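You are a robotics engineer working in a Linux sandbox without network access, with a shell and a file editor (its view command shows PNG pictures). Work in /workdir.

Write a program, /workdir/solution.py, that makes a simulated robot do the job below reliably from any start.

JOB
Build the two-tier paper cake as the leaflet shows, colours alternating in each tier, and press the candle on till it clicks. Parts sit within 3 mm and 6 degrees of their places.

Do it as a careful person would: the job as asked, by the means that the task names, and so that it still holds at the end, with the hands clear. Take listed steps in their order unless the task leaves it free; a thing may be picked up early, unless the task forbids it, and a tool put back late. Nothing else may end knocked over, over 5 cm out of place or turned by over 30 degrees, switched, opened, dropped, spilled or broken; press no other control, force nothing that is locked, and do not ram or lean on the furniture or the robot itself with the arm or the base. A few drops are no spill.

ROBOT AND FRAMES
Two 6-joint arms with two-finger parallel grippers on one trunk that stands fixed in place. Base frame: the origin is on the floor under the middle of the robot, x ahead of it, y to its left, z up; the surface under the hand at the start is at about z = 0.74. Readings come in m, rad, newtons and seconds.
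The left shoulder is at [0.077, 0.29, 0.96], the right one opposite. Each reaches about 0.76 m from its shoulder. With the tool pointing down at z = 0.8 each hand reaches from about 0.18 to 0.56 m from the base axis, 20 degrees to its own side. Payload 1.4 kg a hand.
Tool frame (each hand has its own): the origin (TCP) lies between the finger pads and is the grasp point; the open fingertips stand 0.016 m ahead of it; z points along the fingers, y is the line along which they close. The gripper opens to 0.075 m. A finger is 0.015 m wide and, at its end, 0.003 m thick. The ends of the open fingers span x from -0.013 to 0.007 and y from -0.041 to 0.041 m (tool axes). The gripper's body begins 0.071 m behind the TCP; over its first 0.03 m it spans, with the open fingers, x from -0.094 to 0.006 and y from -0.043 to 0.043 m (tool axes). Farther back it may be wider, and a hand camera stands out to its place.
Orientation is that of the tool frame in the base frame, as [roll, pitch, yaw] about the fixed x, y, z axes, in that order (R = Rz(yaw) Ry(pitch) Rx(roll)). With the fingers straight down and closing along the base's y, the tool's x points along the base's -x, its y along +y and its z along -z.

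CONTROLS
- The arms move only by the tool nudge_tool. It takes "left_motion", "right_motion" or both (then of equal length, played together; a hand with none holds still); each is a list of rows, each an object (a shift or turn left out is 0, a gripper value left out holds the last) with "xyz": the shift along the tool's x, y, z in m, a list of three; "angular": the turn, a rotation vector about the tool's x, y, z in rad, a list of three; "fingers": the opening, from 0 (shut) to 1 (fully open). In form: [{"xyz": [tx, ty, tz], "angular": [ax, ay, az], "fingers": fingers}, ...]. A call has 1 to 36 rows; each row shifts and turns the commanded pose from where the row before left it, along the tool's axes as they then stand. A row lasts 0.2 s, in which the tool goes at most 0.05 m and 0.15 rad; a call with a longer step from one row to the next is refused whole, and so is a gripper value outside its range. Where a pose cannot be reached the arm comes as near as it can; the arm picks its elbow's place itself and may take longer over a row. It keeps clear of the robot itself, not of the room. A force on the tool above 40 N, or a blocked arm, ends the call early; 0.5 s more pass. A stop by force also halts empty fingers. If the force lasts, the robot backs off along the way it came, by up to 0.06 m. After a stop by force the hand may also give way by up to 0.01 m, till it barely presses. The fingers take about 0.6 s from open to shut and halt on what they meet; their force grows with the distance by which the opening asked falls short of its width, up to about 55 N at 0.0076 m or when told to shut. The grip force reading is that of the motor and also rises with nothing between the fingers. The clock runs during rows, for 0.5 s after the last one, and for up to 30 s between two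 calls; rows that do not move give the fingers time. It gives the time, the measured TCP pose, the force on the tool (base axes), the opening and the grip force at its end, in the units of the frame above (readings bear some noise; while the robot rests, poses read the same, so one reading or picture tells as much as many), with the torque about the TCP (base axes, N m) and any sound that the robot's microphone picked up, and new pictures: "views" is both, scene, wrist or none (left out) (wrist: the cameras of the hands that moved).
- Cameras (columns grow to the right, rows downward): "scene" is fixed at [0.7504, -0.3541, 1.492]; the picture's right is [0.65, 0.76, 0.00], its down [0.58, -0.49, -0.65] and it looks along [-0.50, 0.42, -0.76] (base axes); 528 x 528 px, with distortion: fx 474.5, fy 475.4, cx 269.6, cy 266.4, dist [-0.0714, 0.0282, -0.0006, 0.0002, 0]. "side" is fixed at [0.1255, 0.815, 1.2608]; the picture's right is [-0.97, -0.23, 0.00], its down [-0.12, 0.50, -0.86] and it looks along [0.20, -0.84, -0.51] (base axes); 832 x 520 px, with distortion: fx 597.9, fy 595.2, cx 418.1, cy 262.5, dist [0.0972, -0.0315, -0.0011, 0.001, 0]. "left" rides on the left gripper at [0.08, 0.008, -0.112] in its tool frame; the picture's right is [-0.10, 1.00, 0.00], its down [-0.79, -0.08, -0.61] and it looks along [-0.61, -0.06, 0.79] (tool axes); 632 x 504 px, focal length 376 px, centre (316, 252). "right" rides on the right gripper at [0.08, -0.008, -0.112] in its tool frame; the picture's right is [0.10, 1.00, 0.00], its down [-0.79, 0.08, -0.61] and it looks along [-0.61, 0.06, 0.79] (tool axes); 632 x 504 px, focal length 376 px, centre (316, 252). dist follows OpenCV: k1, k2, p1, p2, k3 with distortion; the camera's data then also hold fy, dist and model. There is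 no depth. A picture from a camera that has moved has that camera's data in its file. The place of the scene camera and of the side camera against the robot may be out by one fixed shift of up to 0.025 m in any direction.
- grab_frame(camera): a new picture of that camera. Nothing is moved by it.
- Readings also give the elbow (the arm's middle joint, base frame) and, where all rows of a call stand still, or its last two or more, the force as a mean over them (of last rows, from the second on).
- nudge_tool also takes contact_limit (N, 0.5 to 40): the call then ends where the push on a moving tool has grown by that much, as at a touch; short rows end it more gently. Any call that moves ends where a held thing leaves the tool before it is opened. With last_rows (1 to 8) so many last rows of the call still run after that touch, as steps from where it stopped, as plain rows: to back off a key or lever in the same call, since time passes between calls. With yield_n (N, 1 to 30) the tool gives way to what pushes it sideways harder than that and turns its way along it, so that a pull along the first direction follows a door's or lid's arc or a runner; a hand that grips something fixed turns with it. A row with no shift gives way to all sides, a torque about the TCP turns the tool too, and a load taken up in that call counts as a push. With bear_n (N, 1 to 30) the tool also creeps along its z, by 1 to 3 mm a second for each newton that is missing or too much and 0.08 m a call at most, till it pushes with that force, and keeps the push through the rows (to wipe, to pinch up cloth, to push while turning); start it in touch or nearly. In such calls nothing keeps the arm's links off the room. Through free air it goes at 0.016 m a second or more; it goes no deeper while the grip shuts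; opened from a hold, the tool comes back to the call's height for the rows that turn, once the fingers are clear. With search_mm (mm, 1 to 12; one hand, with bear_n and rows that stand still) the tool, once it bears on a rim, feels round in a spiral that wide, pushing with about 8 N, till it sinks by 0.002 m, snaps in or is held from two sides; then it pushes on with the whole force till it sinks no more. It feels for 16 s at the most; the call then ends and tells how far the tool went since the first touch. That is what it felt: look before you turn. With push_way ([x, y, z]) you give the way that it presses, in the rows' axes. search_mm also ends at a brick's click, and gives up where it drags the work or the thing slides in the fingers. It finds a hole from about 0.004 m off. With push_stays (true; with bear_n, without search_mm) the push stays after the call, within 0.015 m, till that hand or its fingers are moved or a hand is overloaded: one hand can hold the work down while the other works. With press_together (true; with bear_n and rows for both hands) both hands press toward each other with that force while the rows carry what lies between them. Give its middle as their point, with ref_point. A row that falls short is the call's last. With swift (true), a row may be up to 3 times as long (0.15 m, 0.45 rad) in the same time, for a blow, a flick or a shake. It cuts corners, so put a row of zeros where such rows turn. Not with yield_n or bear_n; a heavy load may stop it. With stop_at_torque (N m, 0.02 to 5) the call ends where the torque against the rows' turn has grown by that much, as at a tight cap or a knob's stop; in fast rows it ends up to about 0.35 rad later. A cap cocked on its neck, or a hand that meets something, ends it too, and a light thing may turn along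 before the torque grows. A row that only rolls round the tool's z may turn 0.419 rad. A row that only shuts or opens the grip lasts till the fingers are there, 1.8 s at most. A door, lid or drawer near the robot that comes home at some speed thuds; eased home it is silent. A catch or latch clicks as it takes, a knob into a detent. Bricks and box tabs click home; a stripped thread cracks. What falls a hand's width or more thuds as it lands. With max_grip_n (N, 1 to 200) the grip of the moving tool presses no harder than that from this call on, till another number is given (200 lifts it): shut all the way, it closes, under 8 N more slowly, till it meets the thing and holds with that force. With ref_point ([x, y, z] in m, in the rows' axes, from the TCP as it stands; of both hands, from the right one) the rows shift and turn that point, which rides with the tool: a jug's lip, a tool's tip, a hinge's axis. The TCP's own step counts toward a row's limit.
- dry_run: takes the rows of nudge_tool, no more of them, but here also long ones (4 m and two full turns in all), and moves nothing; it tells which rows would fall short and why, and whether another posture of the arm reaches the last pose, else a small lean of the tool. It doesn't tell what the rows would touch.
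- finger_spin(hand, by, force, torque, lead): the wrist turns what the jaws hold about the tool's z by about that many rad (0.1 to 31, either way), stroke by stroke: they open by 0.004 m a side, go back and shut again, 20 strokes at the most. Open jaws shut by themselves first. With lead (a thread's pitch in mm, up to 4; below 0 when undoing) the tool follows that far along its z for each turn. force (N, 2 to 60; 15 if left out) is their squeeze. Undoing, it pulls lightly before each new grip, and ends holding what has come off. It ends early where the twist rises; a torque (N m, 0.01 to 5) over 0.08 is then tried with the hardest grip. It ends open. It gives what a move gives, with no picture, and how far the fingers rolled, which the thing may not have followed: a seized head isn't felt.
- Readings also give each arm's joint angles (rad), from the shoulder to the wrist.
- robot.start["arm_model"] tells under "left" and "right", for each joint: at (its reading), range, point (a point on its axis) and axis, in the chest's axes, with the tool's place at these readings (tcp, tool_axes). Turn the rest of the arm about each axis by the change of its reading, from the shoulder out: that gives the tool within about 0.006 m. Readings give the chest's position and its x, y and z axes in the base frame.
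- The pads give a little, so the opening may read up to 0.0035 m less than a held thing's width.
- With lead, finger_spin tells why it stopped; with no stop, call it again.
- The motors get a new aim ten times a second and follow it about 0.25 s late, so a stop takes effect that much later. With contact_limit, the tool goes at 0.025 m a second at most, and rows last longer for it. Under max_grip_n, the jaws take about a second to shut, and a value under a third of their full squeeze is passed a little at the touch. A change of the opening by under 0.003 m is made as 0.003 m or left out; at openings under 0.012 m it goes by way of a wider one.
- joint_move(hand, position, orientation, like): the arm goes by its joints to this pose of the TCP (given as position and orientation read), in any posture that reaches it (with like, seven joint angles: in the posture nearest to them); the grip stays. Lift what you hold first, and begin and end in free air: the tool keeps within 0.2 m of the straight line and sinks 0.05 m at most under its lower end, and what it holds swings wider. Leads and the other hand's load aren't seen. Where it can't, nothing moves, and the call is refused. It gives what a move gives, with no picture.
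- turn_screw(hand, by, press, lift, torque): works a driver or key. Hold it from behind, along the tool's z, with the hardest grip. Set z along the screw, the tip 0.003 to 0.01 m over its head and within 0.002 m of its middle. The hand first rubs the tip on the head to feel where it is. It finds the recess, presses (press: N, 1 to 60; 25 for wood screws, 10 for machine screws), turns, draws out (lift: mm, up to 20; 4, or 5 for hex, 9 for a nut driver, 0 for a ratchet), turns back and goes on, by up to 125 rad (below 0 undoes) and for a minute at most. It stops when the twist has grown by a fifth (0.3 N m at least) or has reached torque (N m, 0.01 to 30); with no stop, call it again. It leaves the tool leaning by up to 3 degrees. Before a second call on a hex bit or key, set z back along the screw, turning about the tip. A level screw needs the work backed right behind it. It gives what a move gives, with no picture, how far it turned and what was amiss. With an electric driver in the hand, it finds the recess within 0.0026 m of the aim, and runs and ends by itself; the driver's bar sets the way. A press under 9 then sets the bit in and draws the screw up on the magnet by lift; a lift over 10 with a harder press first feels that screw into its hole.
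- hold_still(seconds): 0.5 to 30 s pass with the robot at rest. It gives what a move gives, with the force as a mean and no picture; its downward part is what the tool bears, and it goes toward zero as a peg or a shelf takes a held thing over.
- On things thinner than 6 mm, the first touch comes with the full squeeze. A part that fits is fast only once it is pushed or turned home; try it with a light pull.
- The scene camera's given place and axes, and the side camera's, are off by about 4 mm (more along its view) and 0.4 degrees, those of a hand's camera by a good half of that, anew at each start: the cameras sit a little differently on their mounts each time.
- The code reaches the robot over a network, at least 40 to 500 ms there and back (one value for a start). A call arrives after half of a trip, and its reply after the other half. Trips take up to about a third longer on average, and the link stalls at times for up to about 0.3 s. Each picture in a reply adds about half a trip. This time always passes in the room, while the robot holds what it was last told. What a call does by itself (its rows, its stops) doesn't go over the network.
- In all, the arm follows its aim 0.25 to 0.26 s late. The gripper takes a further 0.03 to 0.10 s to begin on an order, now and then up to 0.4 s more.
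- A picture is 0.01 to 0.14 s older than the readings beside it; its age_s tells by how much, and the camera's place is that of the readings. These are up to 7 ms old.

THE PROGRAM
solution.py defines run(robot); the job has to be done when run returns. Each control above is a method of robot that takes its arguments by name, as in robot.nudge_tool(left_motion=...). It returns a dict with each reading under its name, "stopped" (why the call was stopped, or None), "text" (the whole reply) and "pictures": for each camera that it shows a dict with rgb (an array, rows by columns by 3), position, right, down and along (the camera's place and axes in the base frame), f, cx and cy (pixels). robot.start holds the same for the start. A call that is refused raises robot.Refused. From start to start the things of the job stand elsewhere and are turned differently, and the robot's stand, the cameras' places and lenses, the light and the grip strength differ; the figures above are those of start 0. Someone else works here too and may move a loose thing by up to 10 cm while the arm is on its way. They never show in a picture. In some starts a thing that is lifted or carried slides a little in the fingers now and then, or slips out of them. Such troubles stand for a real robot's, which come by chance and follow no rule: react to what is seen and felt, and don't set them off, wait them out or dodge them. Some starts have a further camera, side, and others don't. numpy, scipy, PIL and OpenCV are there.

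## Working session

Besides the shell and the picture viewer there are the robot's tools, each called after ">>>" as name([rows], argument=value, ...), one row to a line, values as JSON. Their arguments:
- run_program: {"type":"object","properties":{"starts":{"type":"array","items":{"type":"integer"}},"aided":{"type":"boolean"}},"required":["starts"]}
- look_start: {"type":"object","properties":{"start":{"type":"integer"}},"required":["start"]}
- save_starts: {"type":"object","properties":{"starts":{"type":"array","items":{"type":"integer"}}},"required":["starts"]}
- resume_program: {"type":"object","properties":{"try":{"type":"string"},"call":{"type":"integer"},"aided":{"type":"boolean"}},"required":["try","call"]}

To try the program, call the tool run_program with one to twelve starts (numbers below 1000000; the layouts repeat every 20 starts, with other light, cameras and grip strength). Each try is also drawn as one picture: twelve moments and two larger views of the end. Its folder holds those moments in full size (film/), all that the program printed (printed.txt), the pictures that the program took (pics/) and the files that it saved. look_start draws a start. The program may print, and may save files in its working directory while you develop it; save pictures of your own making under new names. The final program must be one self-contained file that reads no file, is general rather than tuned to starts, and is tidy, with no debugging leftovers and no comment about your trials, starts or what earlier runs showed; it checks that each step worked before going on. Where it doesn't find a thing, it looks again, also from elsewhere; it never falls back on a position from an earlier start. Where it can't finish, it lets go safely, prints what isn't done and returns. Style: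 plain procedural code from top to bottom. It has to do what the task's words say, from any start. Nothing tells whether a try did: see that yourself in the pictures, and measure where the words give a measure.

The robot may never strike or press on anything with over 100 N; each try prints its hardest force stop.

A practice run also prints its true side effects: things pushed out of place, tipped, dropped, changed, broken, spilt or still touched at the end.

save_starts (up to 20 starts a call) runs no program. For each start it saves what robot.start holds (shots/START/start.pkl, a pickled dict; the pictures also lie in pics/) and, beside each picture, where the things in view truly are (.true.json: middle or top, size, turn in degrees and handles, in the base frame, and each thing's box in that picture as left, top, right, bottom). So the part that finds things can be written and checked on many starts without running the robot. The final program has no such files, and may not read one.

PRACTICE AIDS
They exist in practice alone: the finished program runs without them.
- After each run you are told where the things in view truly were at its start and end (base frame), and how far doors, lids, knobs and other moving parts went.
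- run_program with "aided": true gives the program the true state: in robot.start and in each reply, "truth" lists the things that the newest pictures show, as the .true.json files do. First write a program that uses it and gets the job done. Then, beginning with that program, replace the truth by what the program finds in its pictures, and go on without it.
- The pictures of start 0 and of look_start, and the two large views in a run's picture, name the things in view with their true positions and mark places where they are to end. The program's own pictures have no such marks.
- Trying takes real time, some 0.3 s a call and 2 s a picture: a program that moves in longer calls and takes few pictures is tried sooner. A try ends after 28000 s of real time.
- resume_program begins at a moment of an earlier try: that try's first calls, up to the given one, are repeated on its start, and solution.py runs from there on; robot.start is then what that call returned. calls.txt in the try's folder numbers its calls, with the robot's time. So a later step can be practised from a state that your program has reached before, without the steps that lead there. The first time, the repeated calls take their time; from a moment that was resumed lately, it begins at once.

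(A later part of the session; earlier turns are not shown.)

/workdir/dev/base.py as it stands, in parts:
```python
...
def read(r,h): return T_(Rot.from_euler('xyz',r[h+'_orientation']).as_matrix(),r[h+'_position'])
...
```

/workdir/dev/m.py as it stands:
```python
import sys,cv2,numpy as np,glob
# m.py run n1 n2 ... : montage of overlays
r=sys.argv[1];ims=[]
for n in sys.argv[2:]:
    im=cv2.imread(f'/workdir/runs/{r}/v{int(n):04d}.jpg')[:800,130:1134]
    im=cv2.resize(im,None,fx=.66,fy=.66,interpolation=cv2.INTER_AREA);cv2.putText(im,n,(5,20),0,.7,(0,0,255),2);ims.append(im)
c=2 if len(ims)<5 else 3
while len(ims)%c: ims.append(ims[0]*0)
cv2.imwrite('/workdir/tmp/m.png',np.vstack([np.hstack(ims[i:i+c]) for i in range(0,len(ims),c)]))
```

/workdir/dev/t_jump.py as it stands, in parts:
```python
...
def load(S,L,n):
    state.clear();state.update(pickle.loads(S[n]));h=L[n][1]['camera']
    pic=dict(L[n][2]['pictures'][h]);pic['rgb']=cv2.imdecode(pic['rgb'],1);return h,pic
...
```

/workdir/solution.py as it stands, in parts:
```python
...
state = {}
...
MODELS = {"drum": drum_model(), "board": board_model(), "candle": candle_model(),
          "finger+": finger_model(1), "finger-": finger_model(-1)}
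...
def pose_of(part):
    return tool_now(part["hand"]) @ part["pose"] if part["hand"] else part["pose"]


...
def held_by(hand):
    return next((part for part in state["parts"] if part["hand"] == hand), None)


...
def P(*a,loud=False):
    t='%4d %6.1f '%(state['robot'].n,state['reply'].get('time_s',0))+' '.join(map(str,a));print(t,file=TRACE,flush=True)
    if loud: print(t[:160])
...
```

```bash
cd /workdir; cat > dev/t_slip.py <<'E'
import glob,pickle,sys,numpy as np,re
for d in sum((sorted(glob.glob('/workdir/runs/%s*'%a)) for a in sys.argv[1:]),[]):
    try: T=open(d+'/trace.txt').read().split('\n')
    except Exception: continue
    for i,l in enumerate(T):
        if '!!' in l and ('left the' in l or 'leaves' in l or 'slip' in l or 'thud' in l):
            L=pickle.load(open(d+'/log.pkl','rb'));n=int(l.split()[0]);pl=[m for m in T[:i] if 'PLAN' in m];h=pl[-1].split()[3]
            k=max(j for j in range(n) if L[j][1].get('max_grip_n')==10)
            print(d[-12:],len(pl),pl[-1].split()[4],n-k,'rows',len(L[n][1][h+'_motion']),'dt %.1f'%(L[n][2]['time_s']-L[n-1][2]['time_s']),(1e3*(np.array(L[n][2][h+'_position'])-L[k][2][h+'_position'])).round(0),l[22:90])
E
python3 dev/t_slip.py 02 03 | cut -c1-150; grep -h -A1 "SEATED.* 9:" runs/033*/trace.txt | grep -B0 "look" | head -3; for d in runs/03[23]*; do grep -B1 "SEATED.* 9:" $d/trace.txt | head -1 | grep -o " 9:[0-9.?]*"; done | tr '\n' ' '
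```

```text
 9:0.80  9:0.81  9:0.79  9:0.79  9:0.80  9:0.80  9:0.82  9:0.80  9:0.80  9:0.79  9:0.81  9:0.81  9:0.78  9:0.78  9:0.81  9:0.84  9:0.78  9:0.78  9:0.81  9:0.81  9:0.76  9:0.77  9:0.82 Traceback (most recent call last):
  File "/workdir/dev/t_slip.py", line 7, in <module>
    L=pickle.load(open(d+'/log.pkl','rb'));n=int(l.split()[0]);pl=[m for m in T[:i] if 'PLAN' in m];h=pl[-1].split()[3]
                                                                                                      ~~^^^^
IndexError: list index out of range
```

```bash
cd /workdir; python3 dev/t_slip.py 025 026 027 028 029 03 2>&1| cut -c1-150 | tail -24
```

```text
/026_start51 5 brown#5 3 rows 36 dt 2.0 [-1. -3. 71.] ool stopped in row 6 (left hand): the held thing left the tool; the 
Traceback (most recent call last):
  File "/workdir/dev/t_slip.py", line 9, in <module>
    print(d[-12:],len(pl),pl[-1].split()[4],n-k,'rows',len(L[n][1][h+'_motion']),'dt %.1f'%(L[n][2]['time_s']-L[n-1][2]['time_s']),(1e3*(np.array(L[n]
                                                                                                              ~~~~~~~~~^^^^^^^^^^
KeyError: 'time_s'
```

```bash
cd /workdir; sed -i "s/,'dt %.1f'%(L\[n\]\[2\]\['time_s'\]-L\[n-1\]\[2\]\['time_s'\])//; s/l\[22:90\]/l[33:48]/" dev/t_slip.py; python3 dev/t_slip.py 025 026 027 028 029 03 2>&1| cut -c1-150 | tail -24
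```

```text
/026_start51 5 brown#5 3 rows 36 [-1. -3. 71.]  in row 6 (left
031_start202 4 pink#4 2 rows 7 [ 1.  1. 21.]  in row 7 (left
031_start202 11 brown#7 3 rows 36 [  4.   1. 143.]  in row 9 (left
032_start225 7 brown#6 4 rows 19 [  45. -184.   84.]  in row 15 (lef
032_start225 8 brown#6 26 rows 6 [  31. -100.   -4.]  in row 3 (left
032_start225 8 brown#6 3 rows 7 [ 0.  1. 22.]  in row 7 (left
032_start233 3 pink#3 3 rows 36 [ -0.  -1. 114.]  in row 7 (left
033_start249 5 brown#7 2 rows 7 [ 1. -0. 19.]  in row 7 (left
033_start252 1 pink#3 3 rows 31 [-2. -1. 91.]  in row 5 (left
033_start252 8 brown#5 2 rows 7 [-0.  0. 21.]  in row 7 (left
033_start253 5 pink#1 3 rows 15 [ -0. -43.  73.]  in row 7 (left
033_start254 10 yellow#11 2 rows 7 [-1.  2. 17.]  in row 7 (left
```

```bash
cd /workdir; cat > dev/x_drop.py <<'E'

# dev only: open the fingers on the way, to practise the recovery
DROP={}
_drive0=drive
def drive(hand,aims,gap=None,**o):
    held=held_by(hand)
    if 'rng' not in DROP:
        DROP['rng']=rng=np.random.default_rng(int(1e4*abs(sum(state['robot'].start['left_position'])+sum(state['robot'].start['pictures']['left']['position'])))+int(state['robot'].start['pictures']['left']['rgb'].sum()))
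        DROP['plan']={k:int(rng.integers(*DROP_ROWS)) for k in DROP_KINDS}
    if held and held['seat'] is None and DROP.get('travel') and held['kind'] in DROP['plan']:
        k=min(DROP['plan'].pop(held['kind']),len(aims)-3)
        if k: _drive0(hand,aims[:k])
        z=pose_of(held)[:3,3].round(0)
        _drive0(hand,aims[k:k+3],MODELS[held['kind']]['width']+8)
        P('DROP',held['kind'],'row',k,'at',z,loud=True)
        return _drive0(hand,5*aims[k+2:k+3],0)
    return _drive0(hand,aims,gap,**o)
_travel1=travel
def travel(*a,**k):
    DROP['travel']=True
    try: return _travel1(*a,**k)
    finally: DROP['travel']=False
DROP_KINDS=('board','yellow','candle');DROP_ROWS=(0,9)
E
bash dev/mk.sh dev/x_drop.py; cat dev/mk.sh; python3 -c "
import ast;ast.parse(open('/workdir/solution.py').read())"
```

```text
#!/bin/bash
# mk.sh [extra file]: development build of solution.py
cd /workdir; cat src/p*.py $1 dev/wrap.py > solution.py; python3 -m py_compile solution.py
```

>>> run_program(starts=[246,263,264,269,270,273,277,280], aided=true)

```text
start 246: the program ran to its end; ended at 2609 s after 1109 calls; force stops 0; side effects: none; picture: runs/034_start246/film.png
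truly, at the start (base frame, m): gold cake drum middle [0.441, 0.109, 0.804], turned -107.0 degrees; large pink cake wedge middle [0.373, 0.281, 0.772], turned -1.0 degrees; large brown cake wedge middle [0.377, 0.361, 0.772], turned 179.0 degrees; large pink cake wedge middle [0.472, 0.36, 0.772], turned -1.0 degrees; large brown cake wedge middle [0.375, 0.441, 0.772], turned -1.0 degrees; large pink cake wedge middle [0.476, 0.44, 0.772], turned 179.0 degrees; large brown cake wedge middle [0.475, 0.28, 0.772], turned 179.0 degrees; large pink cake wedge middle [0.569, 0.279, 0.772], turned -1.0 degrees; large brown cake wedge middle [0.573, 0.359, 0.772], turned 179.0 degrees; small tier board middle [0.536, -0.188, 0.778], turned -91.0 degrees; small yellow cake wedge middle [0.367, -0.059, 0.768], turned 8.0 degrees; small white cake wedge middle [0.366, -0.138, 0.768], turned -8.0 degrees; small yellow cake wedge middle [0.437, -0.059, 0.768], turned -12.0 degrees; small white cake wedge middle [0.365, -0.219, 0.768], turned 5.0 degrees; small yellow cake wedge middle [0.435, -0.254, 0.768], turned -80.0 degrees; small white cake wedge middle [0.436, -0.139, 0.768], turned -5.0 degrees
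truly, at the end (base frame, m): gold cake drum middle [0.427, 0.108, 0.804], turned -100.0 degrees; large pink cake wedge middle [0.436, 0.058, 0.784], turned -81.0 degrees; large brown cake wedge middle [0.475, 0.168, 0.799], turned 54.0 degrees; large pink cake wedge middle [0.478, 0.114, 0.784], turned 7.0 degrees; large brown cake wedge middle [0.399, 0.066, 0.784], turned -124.0 degrees; large pink cake wedge middle [0.419, 0.158, 0.784], turned 101.0 degrees; large brown cake wedge middle [0.468, 0.078, 0.784], turned -37.0 degrees; large pink cake wedge middle [0.378, 0.097, 0.784], turned -169.0 degrees; large brown cake wedge middle [0.387, 0.135, 0.784], turned 144.0 degrees; small tier board middle [0.536, -0.188, 0.778], turned -91.0 degrees; small yellow cake wedge middle [0.367, -0.059, 0.768], turned 8.0 degrees; small white cake wedge middle [0.366, -0.138, 0.768], turned -8.0 degrees; small yellow cake wedge middle [0.437, -0.059, 0.768], turned -12.0 degrees; small white cake wedge middle [0.365, -0.219, 0.768], turned 5.0 degrees; small yellow cake wedge middle [0.435, -0.255, 0.768], turned -80.0 degrees; small white cake wedge middle [0.436, -0.139, 0.768], turned -5.0 degrees
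Not done, as the brown part was not found. Not on the cake: brown, board, yellow, yellow, yellow, white, white, white, candle.
calls 1109 cpu 769

start 263: the program ran to its end; ended at 1380 s after 693 calls; force stops 0; side effects: none; picture: runs/034_start263/film.png
truly, at the start (base frame, m): gold cake drum middle [0.384, 0.113, 0.804], turned -88.0 degrees; large pink cake wedge middle [0.258, 0.276, 0.772], turned 2.0 degrees; large brown cake wedge middle [0.258, 0.356, 0.772], turned -178.0 degrees; large pink cake wedge middle [0.353, 0.36, 0.772], turned 2.0 degrees; large brown cake wedge middle [0.252, 0.436, 0.772], turned 2.0 degrees; large pink cake wedge middle [0.353, 0.44, 0.772], turned -178.0 degrees; large brown cake wedge middle [0.359, 0.28, 0.772], turned -178.0 degrees; large pink cake wedge middle [0.454, 0.283, 0.772], turned 2.0 degrees; large brown cake wedge middle [0.454, 0.363, 0.772], turned -178.0 degrees; small tier board middle [0.443, -0.185, 0.778], turned -88.0 degrees; small yellow cake wedge middle [0.268, -0.064, 0.768], turned 11.0 degrees; small white cake wedge middle [0.271, -0.144, 0.768], turned -5.0 degrees; small yellow cake wedge middle [0.338, -0.061, 0.768], turned -9.0 degrees; small white cake wedge middle [0.274, -0.224, 0.768], turned 8.0 degrees; small yellow cake wedge middle [0.344, -0.222, 0.768], turned 14.0 degrees; small white cake wedge middle [0.34, -0.141, 0.768], turned -2.0 degrees
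truly, at the end (base frame, m): gold cake drum middle [0.384, 0.112, 0.804], turned -88.0 degrees; large pink cake wedge middle [0.385, 0.063, 0.784], turned -88.0 degrees; large brown cake wedge middle [0.35, 0.076, 0.784], turned -134.0 degrees; large pink cake wedge middle [0.433, 0.114, 0.784], turned 2.0 degrees; large brown cake wedge middle [0.417, 0.148, 0.784], turned 47.0 degrees; large pink cake wedge middle [0.335, 0.112, 0.784], turned -178.0 degrees; large brown cake wedge middle [0.419, 0.079, 0.784], turned -44.0 degrees; large pink cake wedge middle [0.381, 0.161, 0.784], turned 92.0 degrees; large brown cake wedge middle [0.347, 0.147, 0.784], turned 137.0 degrees; small tier board middle [0.384, 0.113, 0.823], turned 122.0 degrees; small yellow cake wedge middle [0.411, 0.128, 0.824], turned 30.0 degrees; small white cake wedge middle [0.411, 0.096, 0.824], turned -30.0 degrees; small yellow cake wedge middle [0.357, 0.13, 0.824], turned 150.0 degrees; small white cake wedge middle [0.357, 0.096, 0.824], turned -151.0 degrees; small yellow cake wedge middle [0.384, 0.081, 0.824], turned -91.0 degrees; small white cake wedge middle [0.384, 0.144, 0.824], turned 90.0 degrees
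 300  585.5 DROP board row 1 at [ 440. -187.  786.]
the board part slipped out of the fingers
 386  763.4 DROP yellow row 2 at [307. -56. 791.]
the yellow part slipped out of the fingers
 613 1218.0 DROP candle row 2 at [444. -67. 793.]
the candle part slipped out of the fingers
The cake is built and the candle is on.
calls 693 cpu 147

start 264: the program ran to its end; ended at 1330 s after 725 calls; force stops 0; side effects: none; picture: runs/034_start264/film.png
truly, at the start (base frame, m): gold cake drum middle [0.338, 0.089, 0.804], turned -94.0 degrees; large pink cake wedge middle [0.23, 0.264, 0.772], turned -4.0 degrees; large brown cake wedge middle [0.238, 0.344, 0.772], turned 176.0 degrees; large pink cake wedge middle [0.333, 0.338, 0.772], turned -4.0 degrees; large brown cake wedge middle [0.24, 0.424, 0.772], turned -4.0 degrees; large pink cake wedge middle [0.341, 0.418, 0.772], turned 176.0 degrees; large brown cake wedge middle [0.331, 0.258, 0.772], turned 176.0 degrees; large pink cake wedge middle [0.425, 0.252, 0.772], turned -4.0 degrees; large brown cake wedge middle [0.434, 0.331, 0.772], turned 176.0 degrees; small tier board middle [0.387, -0.228, 0.778], turned -74.0 degrees; small yellow cake wedge middle [0.205, -0.075, 0.768], turned 5.0 degrees; small white cake wedge middle [0.199, -0.154, 0.768], turned -11.0 degrees; small yellow cake wedge middle [0.275, -0.079, 0.768], turned -15.0 degrees; small white cake wedge middle [0.194, -0.235, 0.768], turned 2.0 degrees; small yellow cake wedge middle [0.264, -0.239, 0.768], turned 8.0 degrees; small white cake wedge middle [0.269, -0.159, 0.768], turned -8.0 degrees
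truly, at the end (base frame, m): gold cake drum middle [0.338, 0.089, 0.804], turned -94.0 degrees; large pink cake wedge middle [0.341, 0.138, 0.784], turned 86.0 degrees; large brown cake wedge middle [0.306, 0.125, 0.784], turned 131.0 degrees; large pink cake wedge middle [0.334, 0.04, 0.784], turned -95.0 degrees; large brown cake wedge middle [0.375, 0.122, 0.784], turned 40.0 degrees; large pink cake wedge middle [0.288, 0.093, 0.784], turned 176.0 degrees; large brown cake wedge middle [0.37, 0.051, 0.784], turned -50.0 degrees; large pink cake wedge middle [0.387, 0.085, 0.784], turned -4.0 degrees; large brown cake wedge middle [0.3, 0.056, 0.784], turned -139.0 degrees; small tier board middle [0.338, 0.089, 0.823], turned -103.0 degrees; small yellow cake wedge middle [0.311, 0.107, 0.824], turned 145.0 degrees; small white cake wedge middle [0.31, 0.076, 0.824], turned -155.0 degrees; small yellow cake wedge middle [0.335, 0.058, 0.824], turned -94.0 degrees; small white cake wedge middle [0.363, 0.072, 0.824], turned -34.0 degrees; small yellow cake wedge middle [0.366, 0.102, 0.824], turned 26.0 degrees; small white cake wedge middle [0.339, 0.121, 0.824], turned 85.0 degrees
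 330  588.3 DROP board row 5 at [ 394. -226.  841.]
the board part slipped out of the fingers
 412  756.2 DROP yellow row 3 at [ 240. -245.  806.]
the yellow part slipped out of the fingers
 645 1192.2 DROP candle row 2 at [385. -95. 796.]
the candle part slipped out of the fingers
The cake is built and the candle is on.
calls 725 cpu 160

start 269: the program ran to its end; ended at 1532 s after 685 calls; force stops 0; side effects: none; picture: runs/034_start269/film.png
truly, at the start (base frame, m): gold cake drum middle [0.438, -0.029, 0.804], turned -88.0 degrees; large pink cake wedge middle [0.313, 0.135, 0.772], turned 2.0 degrees; large brown cake wedge middle [0.314, 0.215, 0.772], turned -178.0 degrees; large pink cake wedge middle [0.408, 0.218, 0.772], turned 2.0 degrees; large brown cake wedge middle [0.308, 0.295, 0.772], turned 2.0 degrees; large pink cake wedge middle [0.409, 0.298, 0.772], turned -178.0 degrees; large brown cake wedge middle [0.414, 0.138, 0.772], turned -178.0 degrees; large pink cake wedge middle [0.509, 0.142, 0.772], turned 2.0 degrees; large brown cake wedge middle [0.51, 0.222, 0.772], turned -178.0 degrees; small tier board middle [0.496, -0.327, 0.778], turned -88.0 degrees; small yellow cake wedge middle [0.321, -0.205, 0.768], turned 11.0 degrees; small white cake wedge middle [0.324, -0.285, 0.768], turned -5.0 degrees; small yellow cake wedge middle [0.391, -0.202, 0.768], turned -9.0 degrees; small white cake wedge middle [0.327, -0.365, 0.768], turned 8.0 degrees; small yellow cake wedge middle [0.397, -0.363, 0.768], turned 14.0 degrees; small white cake wedge middle [0.394, -0.282, 0.768], turned -2.0 degrees
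truly, at the end (base frame, m): gold cake drum middle [0.438, -0.029, 0.804], turned -88.0 degrees; large pink cake wedge middle [0.44, -0.079, 0.784], turned -88.0 degrees; large brown cake wedge middle [0.401, 0.005, 0.784], turned 137.0 degrees; large pink cake wedge middle [0.435, 0.021, 0.784], turned 93.0 degrees; large brown cake wedge middle [0.475, -0.062, 0.784], turned -42.0 degrees; large pink cake wedge middle [0.389, -0.03, 0.784], turned -178.0 degrees; large brown cake wedge middle [0.405, -0.065, 0.784], turned -133.0 degrees; large pink cake wedge middle [0.488, -0.027, 0.784], turned 2.0 degrees; large brown cake wedge middle [0.471, 0.008, 0.784], turned 47.0 degrees; small tier board middle [0.439, -0.029, 0.823], turned 170.0 degrees; small yellow cake wedge middle [0.41, -0.015, 0.824], turned 153.0 degrees; small white cake wedge middle [0.413, -0.047, 0.824], turned -146.0 degrees; small yellow cake wedge middle [0.441, -0.062, 0.824], turned -86.0 degrees; small white cake wedge middle [0.466, -0.043, 0.824], turned -27.0 degrees; small yellow cake wedge middle [0.465, -0.012, 0.824], turned 34.0 degrees; small white cake wedge middle [0.437, 0.001, 0.824], turned 94.0 degrees
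 358  792.5 DROP board row 1 at [ 491. -330.  780.]
the board part slipped out of the fingers
 423  946.1 DROP yellow row 4 at [ 364. -196.  822.]
the yellow part slipped out of the fingers
 619 1382.4 DROP candle row 8 at [ 515. -205.  878.]
the candle part slipped out of the fingers
The cake is built and the candle is on.
calls 685 cpu 168

start 270: the program ran to its end; ended at 83 s after 42 calls; force stops 0; side effects: none; picture: runs/034_start270/film.png
truly, at the start (base frame, m): gold cake drum middle [0.385, 0.097, 0.804], turned -90.0 degrees; large pink cake wedge middle [0.265, 0.265, 0.772], turned 0.0 degrees; large brown cake wedge middle [0.269, 0.345, 0.772], turned 180.0 degrees; large pink cake wedge middle [0.364, 0.345, 0.772], turned 0.0 degrees; large brown cake wedge middle [0.266, 0.425, 0.772], turned 0.0 degrees; large pink cake wedge middle [0.367, 0.425, 0.772], turned 180.0 degrees; large brown cake wedge middle [0.367, 0.265, 0.772], turned 180.0 degrees; large pink cake wedge middle [0.461, 0.264, 0.772], turned 0.0 degrees; large brown cake wedge middle [0.465, 0.344, 0.772], turned 180.0 degrees; small tier board middle [0.432, -0.203, 0.778], turned -90.0 degrees; small yellow cake wedge middle [0.261, -0.075, 0.768], turned 9.0 degrees; small white cake wedge middle [0.261, -0.155, 0.768], turned -7.0 degrees; small yellow cake wedge middle [0.331, -0.075, 0.768], turned -11.0 degrees; small white cake wedge middle [0.261, -0.235, 0.768], turned 6.0 degrees; small yellow cake wedge middle [0.331, -0.236, 0.768], turned 12.0 degrees; small white cake wedge middle [0.331, -0.155, 0.768], turned -4.0 degrees
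truly, at the end (base frame, m): gold cake drum middle [0.385, 0.097, 0.804], turned -90.0 degrees; large pink cake wedge middle [0.265, 0.265, 0.772], turned 0.0 degrees; large brown cake wedge middle [0.269, 0.345, 0.772], turned 180.0 degrees; large pink cake wedge middle [0.364, 0.345, 0.772], turned 0.0 degrees; large brown cake wedge middle [0.266, 0.425, 0.772], turned 0.0 degrees; large pink cake wedge middle [0.367, 0.425, 0.772], turned 180.0 degrees; large brown cake wedge middle [0.367, 0.265, 0.772], turned 180.0 degrees; large pink cake wedge middle [0.461, 0.264, 0.772], turned 0.0 degrees; large brown cake wedge middle [0.465, 0.344, 0.772], turned 180.0 degrees; small tier board middle [0.432, -0.203, 0.778], turned -90.0 degrees; small yellow cake wedge middle [0.261, -0.075, 0.768], turned 9.0 degrees; small white cake wedge middle [0.261, -0.155, 0.768], turned -7.0 degrees; small yellow cake wedge middle [0.331, -0.075, 0.768], turned -11.0 degrees; small white cake wedge middle [0.261, -0.235, 0.768], turned 6.0 degrees; small yellow cake wedge middle [0.331, -0.236, 0.768], turned 12.0 degrees; small white cake wedge middle [0.331, -0.155, 0.768], turned -4.0 degrees
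Not done, as the drum was not found. Not on the cake: pink, pink, pink, pink, brown, brown, brown, brown, board, yellow, yellow, yellow, white, white, white, candle.
calls 42 cpu 3

start 273: the program ran to its end; ended at 1821 s after 910 calls; force stops 0; side effects: none; picture: runs/034_start273/film.png
truly, at the start (base frame, m): gold cake drum middle [0.55, 0.11, 0.804], turned -90.0 degrees; large pink cake wedge middle [0.43, 0.278, 0.772], turned 0.0 degrees; large brown cake wedge middle [0.434, 0.358, 0.772], turned -180.0 degrees; large pink cake wedge middle [0.528, 0.358, 0.772], turned 0.0 degrees; large brown cake wedge middle [0.43, 0.438, 0.772], turned 0.0 degrees; large pink cake wedge middle [0.532, 0.438, 0.772], turned -180.0 degrees; large brown cake wedge middle [0.532, 0.278, 0.772], turned -180.0 degrees; large pink cake wedge middle [0.626, 0.278, 0.772], turned 0.0 degrees; large brown cake wedge middle [0.63, 0.358, 0.772], turned 180.0 degrees; small tier board middle [0.622, -0.194, 0.778], turned 171.0 degrees; small yellow cake wedge middle [0.427, -0.062, 0.768], turned 9.0 degrees; small white cake wedge middle [0.427, -0.142, 0.768], turned -7.0 degrees; small yellow cake wedge middle [0.497, -0.061, 0.768], turned -11.0 degrees; small white cake wedge middle [0.427, -0.222, 0.768], turned 6.0 degrees; small yellow cake wedge middle [0.495, -0.178, 0.768], turned -148.0 degrees; small white cake wedge middle [0.657, -0.073, 0.768], turned 1.0 degrees
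truly, at the end (base frame, m): gold cake drum middle [0.55, 0.11, 0.804], turned -90.0 degrees; large pink cake wedge middle [0.549, 0.16, 0.784], turned 90.0 degrees; large brown cake wedge middle [0.584, 0.146, 0.784], turned 46.0 degrees; large pink cake wedge middle [0.501, 0.11, 0.784], turned 180.0 degrees; large brown cake wedge middle [0.586, 0.075, 0.784], turned -45.0 degrees; large pink cake wedge middle [0.55, 0.061, 0.784], turned -89.0 degrees; large brown cake wedge middle [0.514, 0.146, 0.784], turned 135.0 degrees; large pink cake wedge middle [0.599, 0.11, 0.784], turned 0.0 degrees; large brown cake wedge middle [0.514, 0.076, 0.784], turned -135.0 degrees; small tier board middle [0.549, 0.11, 0.823], turned 66.0 degrees; small yellow cake wedge middle [0.55, 0.078, 0.824], turned -90.0 degrees; small white cake wedge middle [0.576, 0.095, 0.824], turned -29.0 degrees; small yellow cake wedge middle [0.576, 0.126, 0.824], turned 30.0 degrees; small white cake wedge middle [0.523, 0.094, 0.824], turned -150.0 degrees; small yellow cake wedge middle [0.521, 0.125, 0.824], turned 150.0 degrees; small white cake wedge middle [0.548, 0.141, 0.824], turned 90.0 degrees
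the brown part slipped out of the fingers
the brown part slipped out of the fingers
 455  870.5 DROP board row 3 at [ 624. -192.  821.]
the board part slipped out of the fingers
 539 1044.4 DROP yellow row 3 at [398. -73. 810.]
the yellow part slipped out of the fingers
 828 1657.3 DROP candle row 0 at [606. -67. 763.]
the candle part slipped out of the fingers
The cake is built and the candle is on.
calls 910 cpu 227

start 277: the program ran to its end; ended at 1339 s after 655 calls; force stops 0; side effects: none; picture: runs/034_start277/film.png
truly, at the start (base frame, m): gold cake drum middle [0.4, 0.119, 0.804], turned -92.0 degrees; large pink cake wedge middle [0.285, 0.291, 0.772], turned -2.0 degrees; large brown cake wedge middle [0.291, 0.371, 0.772], turned 178.0 degrees; large pink cake wedge middle [0.386, 0.368, 0.772], turned -2.0 degrees; large brown cake wedge middle [0.29, 0.451, 0.772], turned -2.0 degrees; large pink cake wedge middle [0.392, 0.448, 0.772], turned 178.0 degrees; large brown cake wedge middle [0.387, 0.288, 0.772], turned 178.0 degrees; large pink cake wedge middle [0.481, 0.285, 0.772], turned -2.0 degrees; large brown cake wedge middle [0.487, 0.365, 0.772], turned 178.0 degrees; small tier board middle [0.465, -0.207, 0.778], turned 68.0 degrees; small yellow cake wedge middle [0.271, -0.049, 0.768], turned 7.0 degrees; small white cake wedge middle [0.269, -0.128, 0.768], turned -9.0 degrees; small yellow cake wedge middle [0.341, -0.05, 0.768], turned -13.0 degrees; small white cake wedge middle [0.266, -0.209, 0.768], turned 4.0 degrees; small yellow cake wedge middle [0.336, -0.211, 0.768], turned 10.0 degrees; small white cake wedge middle [0.339, -0.131, 0.768], turned -6.0 degrees
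truly, at the end (base frame, m): gold cake drum middle [0.4, 0.119, 0.804], turned -92.0 degrees; large pink cake wedge middle [0.398, 0.069, 0.784], turned -92.0 degrees; large brown cake wedge middle [0.435, 0.154, 0.784], turned 43.0 degrees; large pink cake wedge middle [0.449, 0.117, 0.784], turned -2.0 degrees; large brown cake wedge middle [0.365, 0.085, 0.784], turned -137.0 degrees; large pink cake wedge middle [0.35, 0.12, 0.784], turned 179.0 degrees; large brown cake wedge middle [0.433, 0.083, 0.784], turned -47.0 degrees; large pink cake wedge middle [0.401, 0.168, 0.784], turned 88.0 degrees; large brown cake wedge middle [0.365, 0.156, 0.784], turned 134.0 degrees; small tier board middle [0.4, 0.12, 0.823], turned -82.0 degrees; small yellow cake wedge middle [0.428, 0.134, 0.824], turned 27.0 degrees; small white cake wedge middle [0.401, 0.151, 0.824], turned 86.0 degrees; small yellow cake wedge middle [0.373, 0.138, 0.824], turned 147.0 degrees; small white cake wedge middle [0.371, 0.106, 0.824], turned -154.0 degrees; small yellow cake wedge middle [0.398, 0.089, 0.824], turned -93.0 degrees; small white cake wedge middle [0.426, 0.103, 0.824], turned -34.0 degrees
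 283  571.8 DROP board row 6 at [ 458. -204.  851.]
the board part slipped out of the fingers
 358  732.9 DROP yellow row 1 at [308. -37. 774.]
the yellow part slipped out of the fingers
 590 1196.2 DROP candle row 4 at [447. -61. 821.]
the candle part slipped out of the fingers
The cake is built and the candle is on.
calls 655 cpu 135

start 280: the program ran to its end; ended at 1285 s after 729 calls; force stops 0; side effects: none; picture: runs/034_start280/film.png
truly, at the start (base frame, m): gold cake drum middle [0.27, 0.071, 0.804], turned 4.0 degrees; large pink cake wedge middle [0.211, 0.233, 0.772], turned 1.0 degrees; large brown cake wedge middle [0.213, 0.313, 0.772], turned -179.0 degrees; large pink cake wedge middle [0.307, 0.315, 0.772], turned 1.0 degrees; large brown cake wedge middle [0.208, 0.393, 0.772], turned 1.0 degrees; large pink cake wedge middle [0.309, 0.395, 0.772], turned -179.0 degrees; large brown cake wedge middle [0.312, 0.235, 0.772], turned -179.0 degrees; large pink cake wedge middle [0.407, 0.237, 0.772], turned 1.0 degrees; large brown cake wedge middle [0.409, 0.318, 0.772], turned -179.0 degrees; small tier board middle [0.389, -0.231, 0.778], turned -89.0 degrees; small yellow cake wedge middle [0.215, -0.107, 0.768], turned 10.0 degrees; small white cake wedge middle [0.217, -0.186, 0.768], turned -6.0 degrees; small yellow cake wedge middle [0.285, -0.105, 0.768], turned -10.0 degrees; small white cake wedge middle [0.219, -0.267, 0.768], turned 7.0 degrees; small yellow cake wedge middle [0.289, -0.266, 0.768], turned 13.0 degrees; small white cake wedge middle [0.287, -0.185, 0.768], turned -3.0 degrees
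truly, at the end (base frame, m): gold cake drum middle [0.271, 0.07, 0.804], turned 4.0 degrees; large pink cake wedge middle [0.268, 0.119, 0.784], turned 92.0 degrees; large brown cake wedge middle [0.234, 0.103, 0.784], turned 138.0 degrees; large pink cake wedge middle [0.273, 0.021, 0.784], turned -88.0 degrees; large brown cake wedge middle [0.305, 0.106, 0.784], turned 48.0 degrees; large pink cake wedge middle [0.221, 0.067, 0.784], turned -177.0 degrees; large brown cake wedge middle [0.237, 0.034, 0.784], turned -132.0 degrees; large pink cake wedge middle [0.32, 0.072, 0.784], turned 3.0 degrees; large brown cake wedge middle [0.307, 0.037, 0.784], turned -43.0 degrees; small tier board middle [0.27, 0.07, 0.823], turned -119.0 degrees; small yellow cake wedge middle [0.272, 0.038, 0.824], turned -87.0 degrees; small white cake wedge middle [0.244, 0.053, 0.824], turned -147.0 degrees; small yellow cake wedge middle [0.296, 0.087, 0.824], turned 32.0 degrees; small white cake wedge middle [0.298, 0.056, 0.824], turned -28.0 degrees; small yellow cake wedge middle [0.242, 0.084, 0.824], turned 153.0 degrees; small white cake wedge middle [0.268, 0.102, 0.824], turned 93.0 degrees
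 354  600.0 DROP board row 1 at [ 379. -231.  783.]
the board part slipped out of the fingers
 426  745.2 DROP yellow row 1 at [ 254. -269.  778.]
the yellow part slipped out of the fingers
 652 1147.8 DROP candle row 7 at [ 391. -111.  863.]
the candle part slipped out of the fingers
The cake is built and the candle is on.
calls 729 cpu 158
```

```bash
cd /workdir; cut -c1-150 runs/034_start270/trace.txt | head -40; python3 dev/m.py 034_start270 $(ls runs/034_start270/v0*.jpg | sed 's/.*v0*\([0-9][0-9]*\).jpg/\1/' | head -6)
```

```text
   0    0.0 look left 0:0.83 
   0    0.0 look right 0:0.15? 
   3    5.5 travel left [250. 440. 960.] [ 0.6  0.4 -1.5  0.3  0.1  0.1] q [-0.63 -0.04  1.95  1.17  1.56 -0.65]
   6   10.6 travel right [ 250. -360.  960.] [ 1.3 -0.8  0.1 -0.5 -0.2 -0.2] q [-0.25 -0.11  2.01  1.24  1.58 -0.25]
   8   16.1 travel right [360.  29. 932.] [ 1.2 -0.3 -2.  -0.  -0.1 -0.1] q [ 0.83  0.7   1.07  1.18  1.56 -0.06]
   9   16.1 look right 0:0.10? 
  10   20.9 travel right [417.  87. 903.] [-1.  -0.6 -2.4 -0.1  0.5  0.5] q [0.88 0.88 0.89 1.04 1.94 0.81]
  11   20.9 look right 0:0.08? 
  13   26.4 travel right [250.  56. 943.] [-0.1 -0.2  0.1 -0.  -0.1  0.1] q [1.08 0.73 0.98 1.44 1.57 0.03]
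  14   26.4 look right 0:0.06? 
  16   31.9 travel right [250. 236. 876.] [-0.7 -0.3 -2.4 -0.2  0.6  0.6] q [1.34 1.05 0.74 0.97 2.16 0.94]
  17   31.9 look right 0:0.19? 
  19   36.9 travel right [386. 160. 890.] [0.1 0.8 1.6 0.1 0.1 0.1] q [ 0.95  0.82  1.08  0.63  1.56 -0.01]
  20   36.9 look right 0:0.04? 
  21   42.3 travel right [ 319. -141.  945.] [ 0.8 -0.2  0.6 -0.2  0.1  0. ] q [0.45 0.35 1.57 1.31 1.52 0.54]
  22   42.3 look right 0:0.26? 
  23   46.5 travel right [ 439. -162.  943.] [ 0.2  1.   1.9  0.2 -0.3 -0.5] q [ 0.37  0.72  0.98  1.43  1.57 -0.23]
  24   46.5 look right 0:0.33? 
  26   50.8 travel right [ 250. -110.  943.] [ 0.6 -1.6 -1.4 -0.3  0.2  0.3] q [0.62 0.38 1.62 1.41 1.43 0.49]
  27   50.8 look right 0:0.09? 
  29   56.2 travel right [250. 204. 915.] [-0.5 -1.4  0.8  0.1  0.3 -0.2] q [1.21 0.95 0.7  1.09 1.58 0.03]
  30   56.2 look right 0:0.03? 
  32   62.1 travel right [514. -94. 924.] [-3.1 -0.9 -7.5 -0.5  1.2 -0.1] q [0.43 0.91 0.75 1.26 1.75 0.62]
  33   62.1 look right  
  34   67.3 travel right [498. 157. 876.] [-0.4 -2.5 -2.5 -0.4  0.6 -0.5] q [ 0.79  1.15  0.58  0.72  1.52 -0.06]
  35   67.3 look right  
  37   74.9 travel right [ 272. -298.  945.] [ 1.   0.9  0.9  0.1 -0.   0.1] q [-0.08  0.03  1.96  1.25  1.54  0.34]
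  38   74.9 look right  
  39   78.9 travel right [ 417. -315.  943.] [ 1.1  1.   1.2  0.  -0.7 -0.7] q [ 0.    0.49  1.35  1.29  1.57 -0.37]
  40   78.9 look right 0:0.61 
  42   83.2 travel right [ 250. -360.  960.] [ 1.3 -0.8  0.5 -0.2 -0.2 -0.2] q [-0.24 -0.12  2.01  1.24  1.56 -0.28]
```

View /workdir/tmp/m.png

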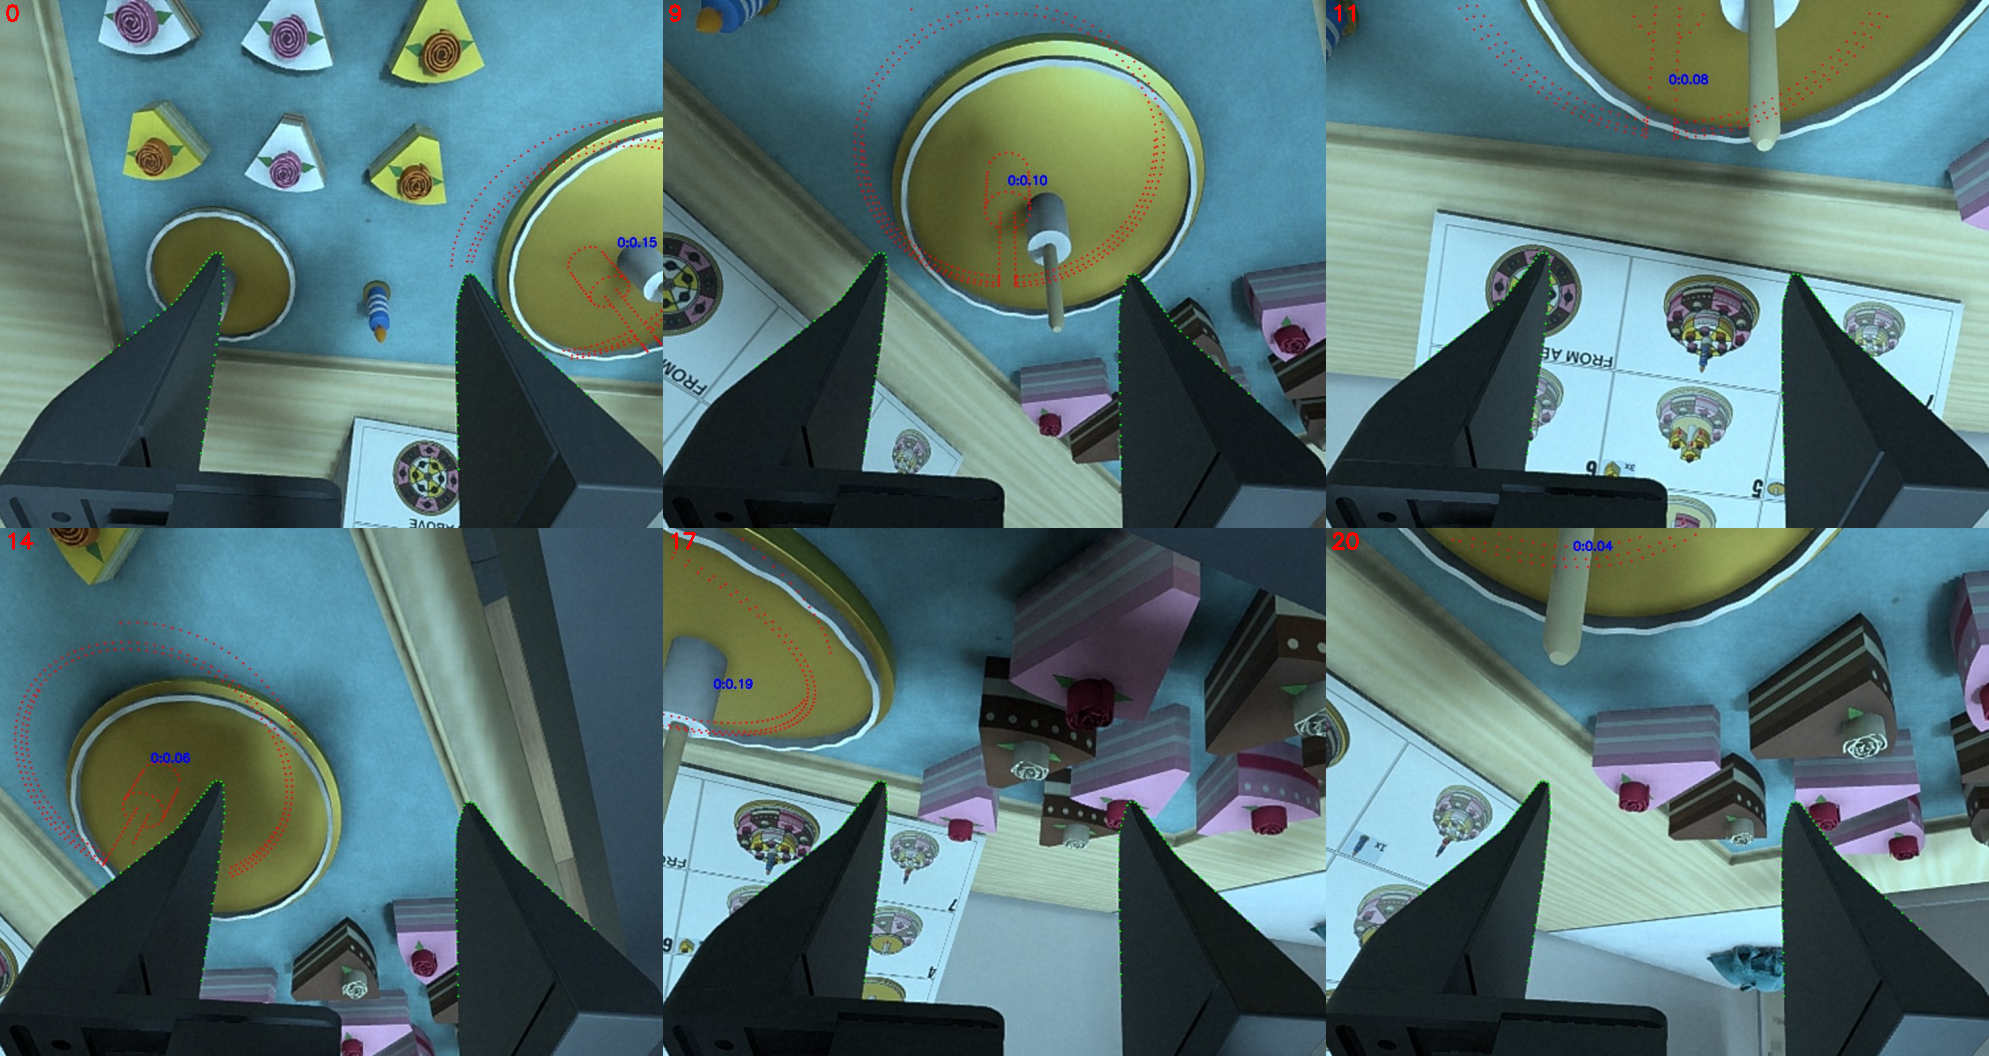

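```bash
cd /workdir; sed -n 1,30p src/p2*.py; cat dev/lib.py; ls shots | wc -l; cat > dev/t_cast.py <<'E'
exec(open('/workdir/dev/lib.py').read())
np.set_printoptions(precision=2,suppress=True,linewidth=200)
d='/workdir/runs/034_start270';S=pickle.load(open(d+'/states.pkl','rb'));L=pickle.load(open(d+'/log.pkl','rb'))
for n in (9,14,40):
    st=pickle.loads(S[n]);print(n,st['right']['teal'][:3]/st['right']['teal'][3],st['left']['teal'][:3]/st['left']['teal'][3])
rgb=cv2.imdecode(L[9][2]['pictures']['right']['rgb'],1).astype(np.float32)
logs=np.log(cv2.GaussianBlur(rgb,(0,0),3)+4);t=np.dstack([logs[...,0]-logs[...,1],logs[...,2]-logs[...,1],logs[...,1]])
for name,(x,y) in dict(teal=(200,60),teal2=(580,150),gold=(400,120),gold2=(330,240),hub=(388,238),table=(130,190),leaf=(60,200),finger=(120,400)).items(): print(name,t[y,x],rgb[y,x])
E
python3 dev/t_cast.py
```

```text
# ---------------------------------------------------------------- models of the parts

# log(R/G), log(B/G) and log(G) against the tray's teal, then the spread of each
COLOURS = {
    "any": (0.00, 0.00, 0.00, 9.0, 9.0, 9.0),
    "teal": (0.00, 0.00, -0.10, 0.06, 0.06, 0.6),
    "gold": (0.45, -0.77, -0.35, 0.10, 0.14, 0.8),
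    "paper": (0.23, -0.05, 0.05, 0.09, 0.11, 0.6),
    "tube": (0.23, -0.08, -0.30, 0.10, 0.14, 0.7),
    "wood": (0.40, -0.35, -0.40, 0.13, 0.18, 0.8),
    "blue": (-0.25, 0.37, -0.65, 0.16, 0.11, 0.8),
    "wax": (-0.03, 0.22, -0.45, 0.22, 0.13, 0.8),
    "flame": (0.70, -1.10, -0.45, 0.14, 0.30, 0.8),
    "finger": (0.22, -0.05, -1.60, 0.16, 0.16, 0.6),
    "pink": (0.61, 0.13, -0.25, 0.12, 0.07, 0.7),
    "pink rose": (1.30, 0.28, -1.60, 0.30, 0.16, 0.8),
    "brown": (0.55, -0.20, -0.95, 0.09, 0.08, 0.6),
    "brown rose": (0.30, -0.18, -0.40, 0.10, 0.09, 0.7),
    "yellow": (0.37, -0.90, -0.05, 0.08, 0.16, 0.65),
    "yellow rose": (0.85, -0.69, -0.90, 0.18, 0.20, 0.7),
    "white": (0.24, -0.03, 0.05, 0.07, 0.06, 0.6),
    "white rose": (0.76, 0.20, -0.90, 0.18, 0.10, 0.7),
}
COLOUR_TABLE = np.array(list(COLOURS.values()), np.float32)
COLOUR = {name: index for index, name in enumerate(COLOURS)}


def line(a, b, count, inward, facing, colour):
    """Outline samples: point, tangent, way into the coloured face, face normal, colour."""
    a, b = np.array(a, float), np.array(b, float)
import pickle,time,json,glob,sys,os
exec(compile(''.join(open(f).read() for f in sorted(glob.glob('/workdir/src/p*.py'))),'/workdir/tmp/all.py','exec'))
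open('/workdir/tmp/all.py','w').write(''.join(open(f).read() for f in sorted(glob.glob('/workdir/src/p*.py'))))
exec(open('/workdir/dev/show.py').read())
40
9 [-0.29  0.09  5.02] [-0.2  -0.03  4.96]
14 [-0.28  0.09  5.04] [-0.2  -0.03  4.96]
40 [-0.27  0.07  5.  ] [-0.2  -0.03  4.96]
teal [-0.54  0.14  4.92] [ 74. 129. 150.]
teal2 [-0.54  0.15  4.96] [ 76. 135. 158.]
gold [-0.12 -0.56  5.13] [145. 164.  90.]
gold2 [-0.42  0.12  5.09] [ 84. 145. 170.]
hub [-0.47  0.14  5.05] [ 86. 147. 173.]
table [-0.17 -0.12  4.55] [80. 96. 84.]
leaf [-0.22 -0.34  4.48] [ 97. 111.  73.]
finger [-0.27  0.05  3.11] [12. 20. 20.]
```

```bash
cd /workdir; cat > dev/t_cast2.py <<'E'
import pickle,glob,cv2,numpy as np,sys
np.set_printoptions(precision=2,suppress=True,linewidth=200)
out={}
for d in sorted(glob.glob('/workdir/runs/0[1-3]*')):
    s=d.split('start')[-1]
    try: L=pickle.load(open(d+'/log.pkl','rb'))
    except Exception: continue
    for h in ('left','right'):
        try: pics=[r['pictures'][h]['rgb'] for _,_,r in L if h in r.get('pictures',{})][:5]
        except Exception: continue
        if len(pics)>=1 and (s,h) not in out:
            try: out[s,h]=[cv2.imdecode(p,1)[::2,::2].copy() for p in pics]
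            except Exception: pass
for f in glob.glob('/workdir/shots/*/start.pkl'):
    st=pickle.load(open(f,'rb'))
    for h in ('left','right'): out.setdefault((f.split('/')[-2],h),[st['pictures'][h]['rgb'][::2,::2].copy()])
print(len(out));pickle.dump(out,open('/workdir/tmp/casts.pkl','wb'))
E
time python3 dev/t_cast2.py; df -h /workdir | tail -1
```

```text
234
/dev/vda        252G   34G   48G  42% /
real	0m26.137s
user	0m15.317s
sys	0m2.896s
```

```bash
cd /workdir; cat > dev/t_cast3.py <<'E'
import pickle,cv2,numpy as np
np.set_printoptions(precision=2,suppress=True,linewidth=200)
C=pickle.load(open('/workdir/tmp/casts.pkl','rb'));rows=[]
def tint_of(rgb):
    logs=np.log(cv2.GaussianBlur(rgb.astype(np.float32),(0,0),0.5)+4);return np.dstack([logs[...,0]-logs[...,1],logs[...,2]-logs[...,1],logs[...,1]])
for k,pics in C.items():
    acc=np.array([-0.2,-0.01,4.92,1.]);T=[tint_of(p) for p in pics]
    for t in T:
        m=(t[...,0]<-0.1)&(abs(t[...,1]+0.02)<0.22)&(t[...,2]>4.2)
        if m.any(): acc+=m.sum()*np.r_[np.median(t[m],0),1]
    cur=acc[:3]/acc[3]
    def peak(T):
        px=np.vstack([t[t[...,2]>4.2] for t in T]);H=np.histogram2d(px[:,0],px[:,1],100,[(-1,1),(-1,1)])[0]/len(T)/T[0][...,0].size
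        H=cv2.GaussianBlur(H,(0,0),1.2);M=cv2.boxFilter(H,-1,(7,7),normalize=False)
        pk=np.argwhere((H==cv2.dilate(H,np.ones((5,5))))&(M>0.02));return [(np.array(p)/50-0.99).round(2).tolist()+[round(M[tuple(p)],2)] for p in pk]
    rows.append((k,cur,peak(T),peak(T[:1])))
A=np.array([r[2][0] for r in rows]);print(np.percentile(A,[0,1,5,50,95,99,100],axis=0))
for r in sorted(rows,key=lambda r:-np.abs(r[1][:2]-r[2][0][:2]).max())[:14]: print(r[0],r[1],r[2][:3])
print()
for r in sorted(rows,key=lambda r:-np.abs(np.array((r[3]+[[9,9]])[0][:2])-r[2][0][:2]).max())[:8]: print(r[0],r[2][:2],r[3][:2])
E
python3 dev/t_cast3.py | sed 's/np.float64//g'
```

```text
[[-0.53 -0.15  0.06]
 [-0.3  -0.08  0.08]
 [-0.25 -0.05  0.12]
 [-0.21 -0.01  0.19]
 [-0.15  0.03  0.25]
 [-0.15  0.05  0.27]
 [-0.11  0.15  0.37]]
('270', 'right') [-0.29  0.1   5.01] [[-0.53, 0.15, (0.15)], [-0.27, 0.09, (0.17)], [-0.19, -0.09, (0.14)]]
('133', 'right') [-0.2   0.01  5.05] [[-0.21, 0.01, (0.11)], [0.03, -0.03, (0.13)], [0.13, -0.23, (0.22)]]
('140', 'right') [-0.27  0.02  4.91] [[-0.27, 0.03, (0.16)], [-0.03, -0.03, (0.16)], [0.05, -0.21, (0.14)]]
('168', 'right') [-0.23 -0.    4.92] [[-0.23, 0.01, (0.18)], [0.01, -0.05, (0.15)], [0.11, -0.25, (0.17)]]
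('254', 'right') [-0.2  -0.02  4.95] [[-0.21, -0.01, (0.18)], [0.03, -0.05, (0.11)], [0.13, -0.25, (0.2)]]
('213', 'right') [-0.18 -0.01  5.02] [[-0.19, -0.01, (0.12)], [0.05, -0.05, (0.12)], [0.15, -0.23, (0.23)]]
('109', 'right') [-0.22 -0.    4.82] [[-0.23, -0.01, (0.19)], [0.03, -0.05, (0.11)], [0.11, -0.25, (0.16)]]
('226', 'right') [-0.2  -0.01  4.91] [[-0.21, -0.01, (0.14)], [0.03, -0.05, (0.1)], [0.13, -0.25, (0.22)]]
('262', 'left') [-0.2  -0.01  4.94] [[-0.21, -0.01, (0.19)], [0.03, -0.05, (0.11)], [0.13, -0.25, (0.18)]]
('226', 'left') [-0.24  0.    4.95] [[-0.25, 0.01, (0.19)], [-0.01, -0.03, (0.09)], [0.09, -0.23, (0.18)]]
('146', 'right') [-0.2  -0.01  5.03] [[-0.21, -0.01, (0.15)], [0.03, -0.05, (0.11)], [0.13, -0.23, (0.23)]]
('141', 'right') [-0.16 -0.03  5.12] [[-0.17, -0.03, (0.15)], [0.07, -0.07, (0.13)], [0.17, -0.27, (0.25)]]
('51', 'right') [-0.2  -0.02  4.93] [[-0.21, -0.01, (0.2)], [0.03, -0.05, (0.15)], [0.13, -0.25, (0.15)]]
('56', 'right') [-0.22 -0.01  5.05] [[-0.23, -0.01, (0.23)], [0.01, -0.03, (0.14)], [0.13, -0.27, (0.17)]]

('154', 'right') [[-0.21, -0.01, (0.16)], [0.01, -0.05, (0.1)]] [[-0.23, -0.01, (0.06)], [0.01, -0.05, (0.07)]]
('147', 'right') [[-0.17, -0.03, (0.19)], [0.07, -0.07, (0.12)]] [[-0.15, -0.03, (0.2)], [0.07, -0.07, (0.11)]]
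('250', 'right') [[-0.23, 0.01, (0.2)], [0.01, -0.03, (0.13)]] [[-0.21, -0.01, (0.26)], [-0.01, 0.01, (0.11)]]
('159', 'right') [[-0.15, -0.05, (0.12)], [0.09, -0.09, (0.12)]] [[-0.15, -0.03, (0.04)], [0.07, -0.07, (0.06)]]
('164', 'right') [[-0.17, -0.03, (0.19)], [0.07, -0.09, (0.12)]] [[-0.17, -0.05, (0.26)], [0.07, -0.09, (0.07)]]
('204', 'right') [[-0.17, -0.09, (0.19)], [0.05, -0.13, (0.13)]] [[-0.17, -0.11, (0.25)], [0.05, -0.11, (0.12)]]
('254', 'left') [[-0.19, -0.05, (0.17)], [0.03, -0.09, (0.1)]] [[-0.19, -0.03, (0.06)], [0.03, -0.07, (0.1)]]
('257', 'right') [[-0.19, -0.03, (0.19)], [0.05, -0.07, (0.15)]] [[-0.19, -0.05, (0.24)], [0.05, -0.07, (0.15)]]
```

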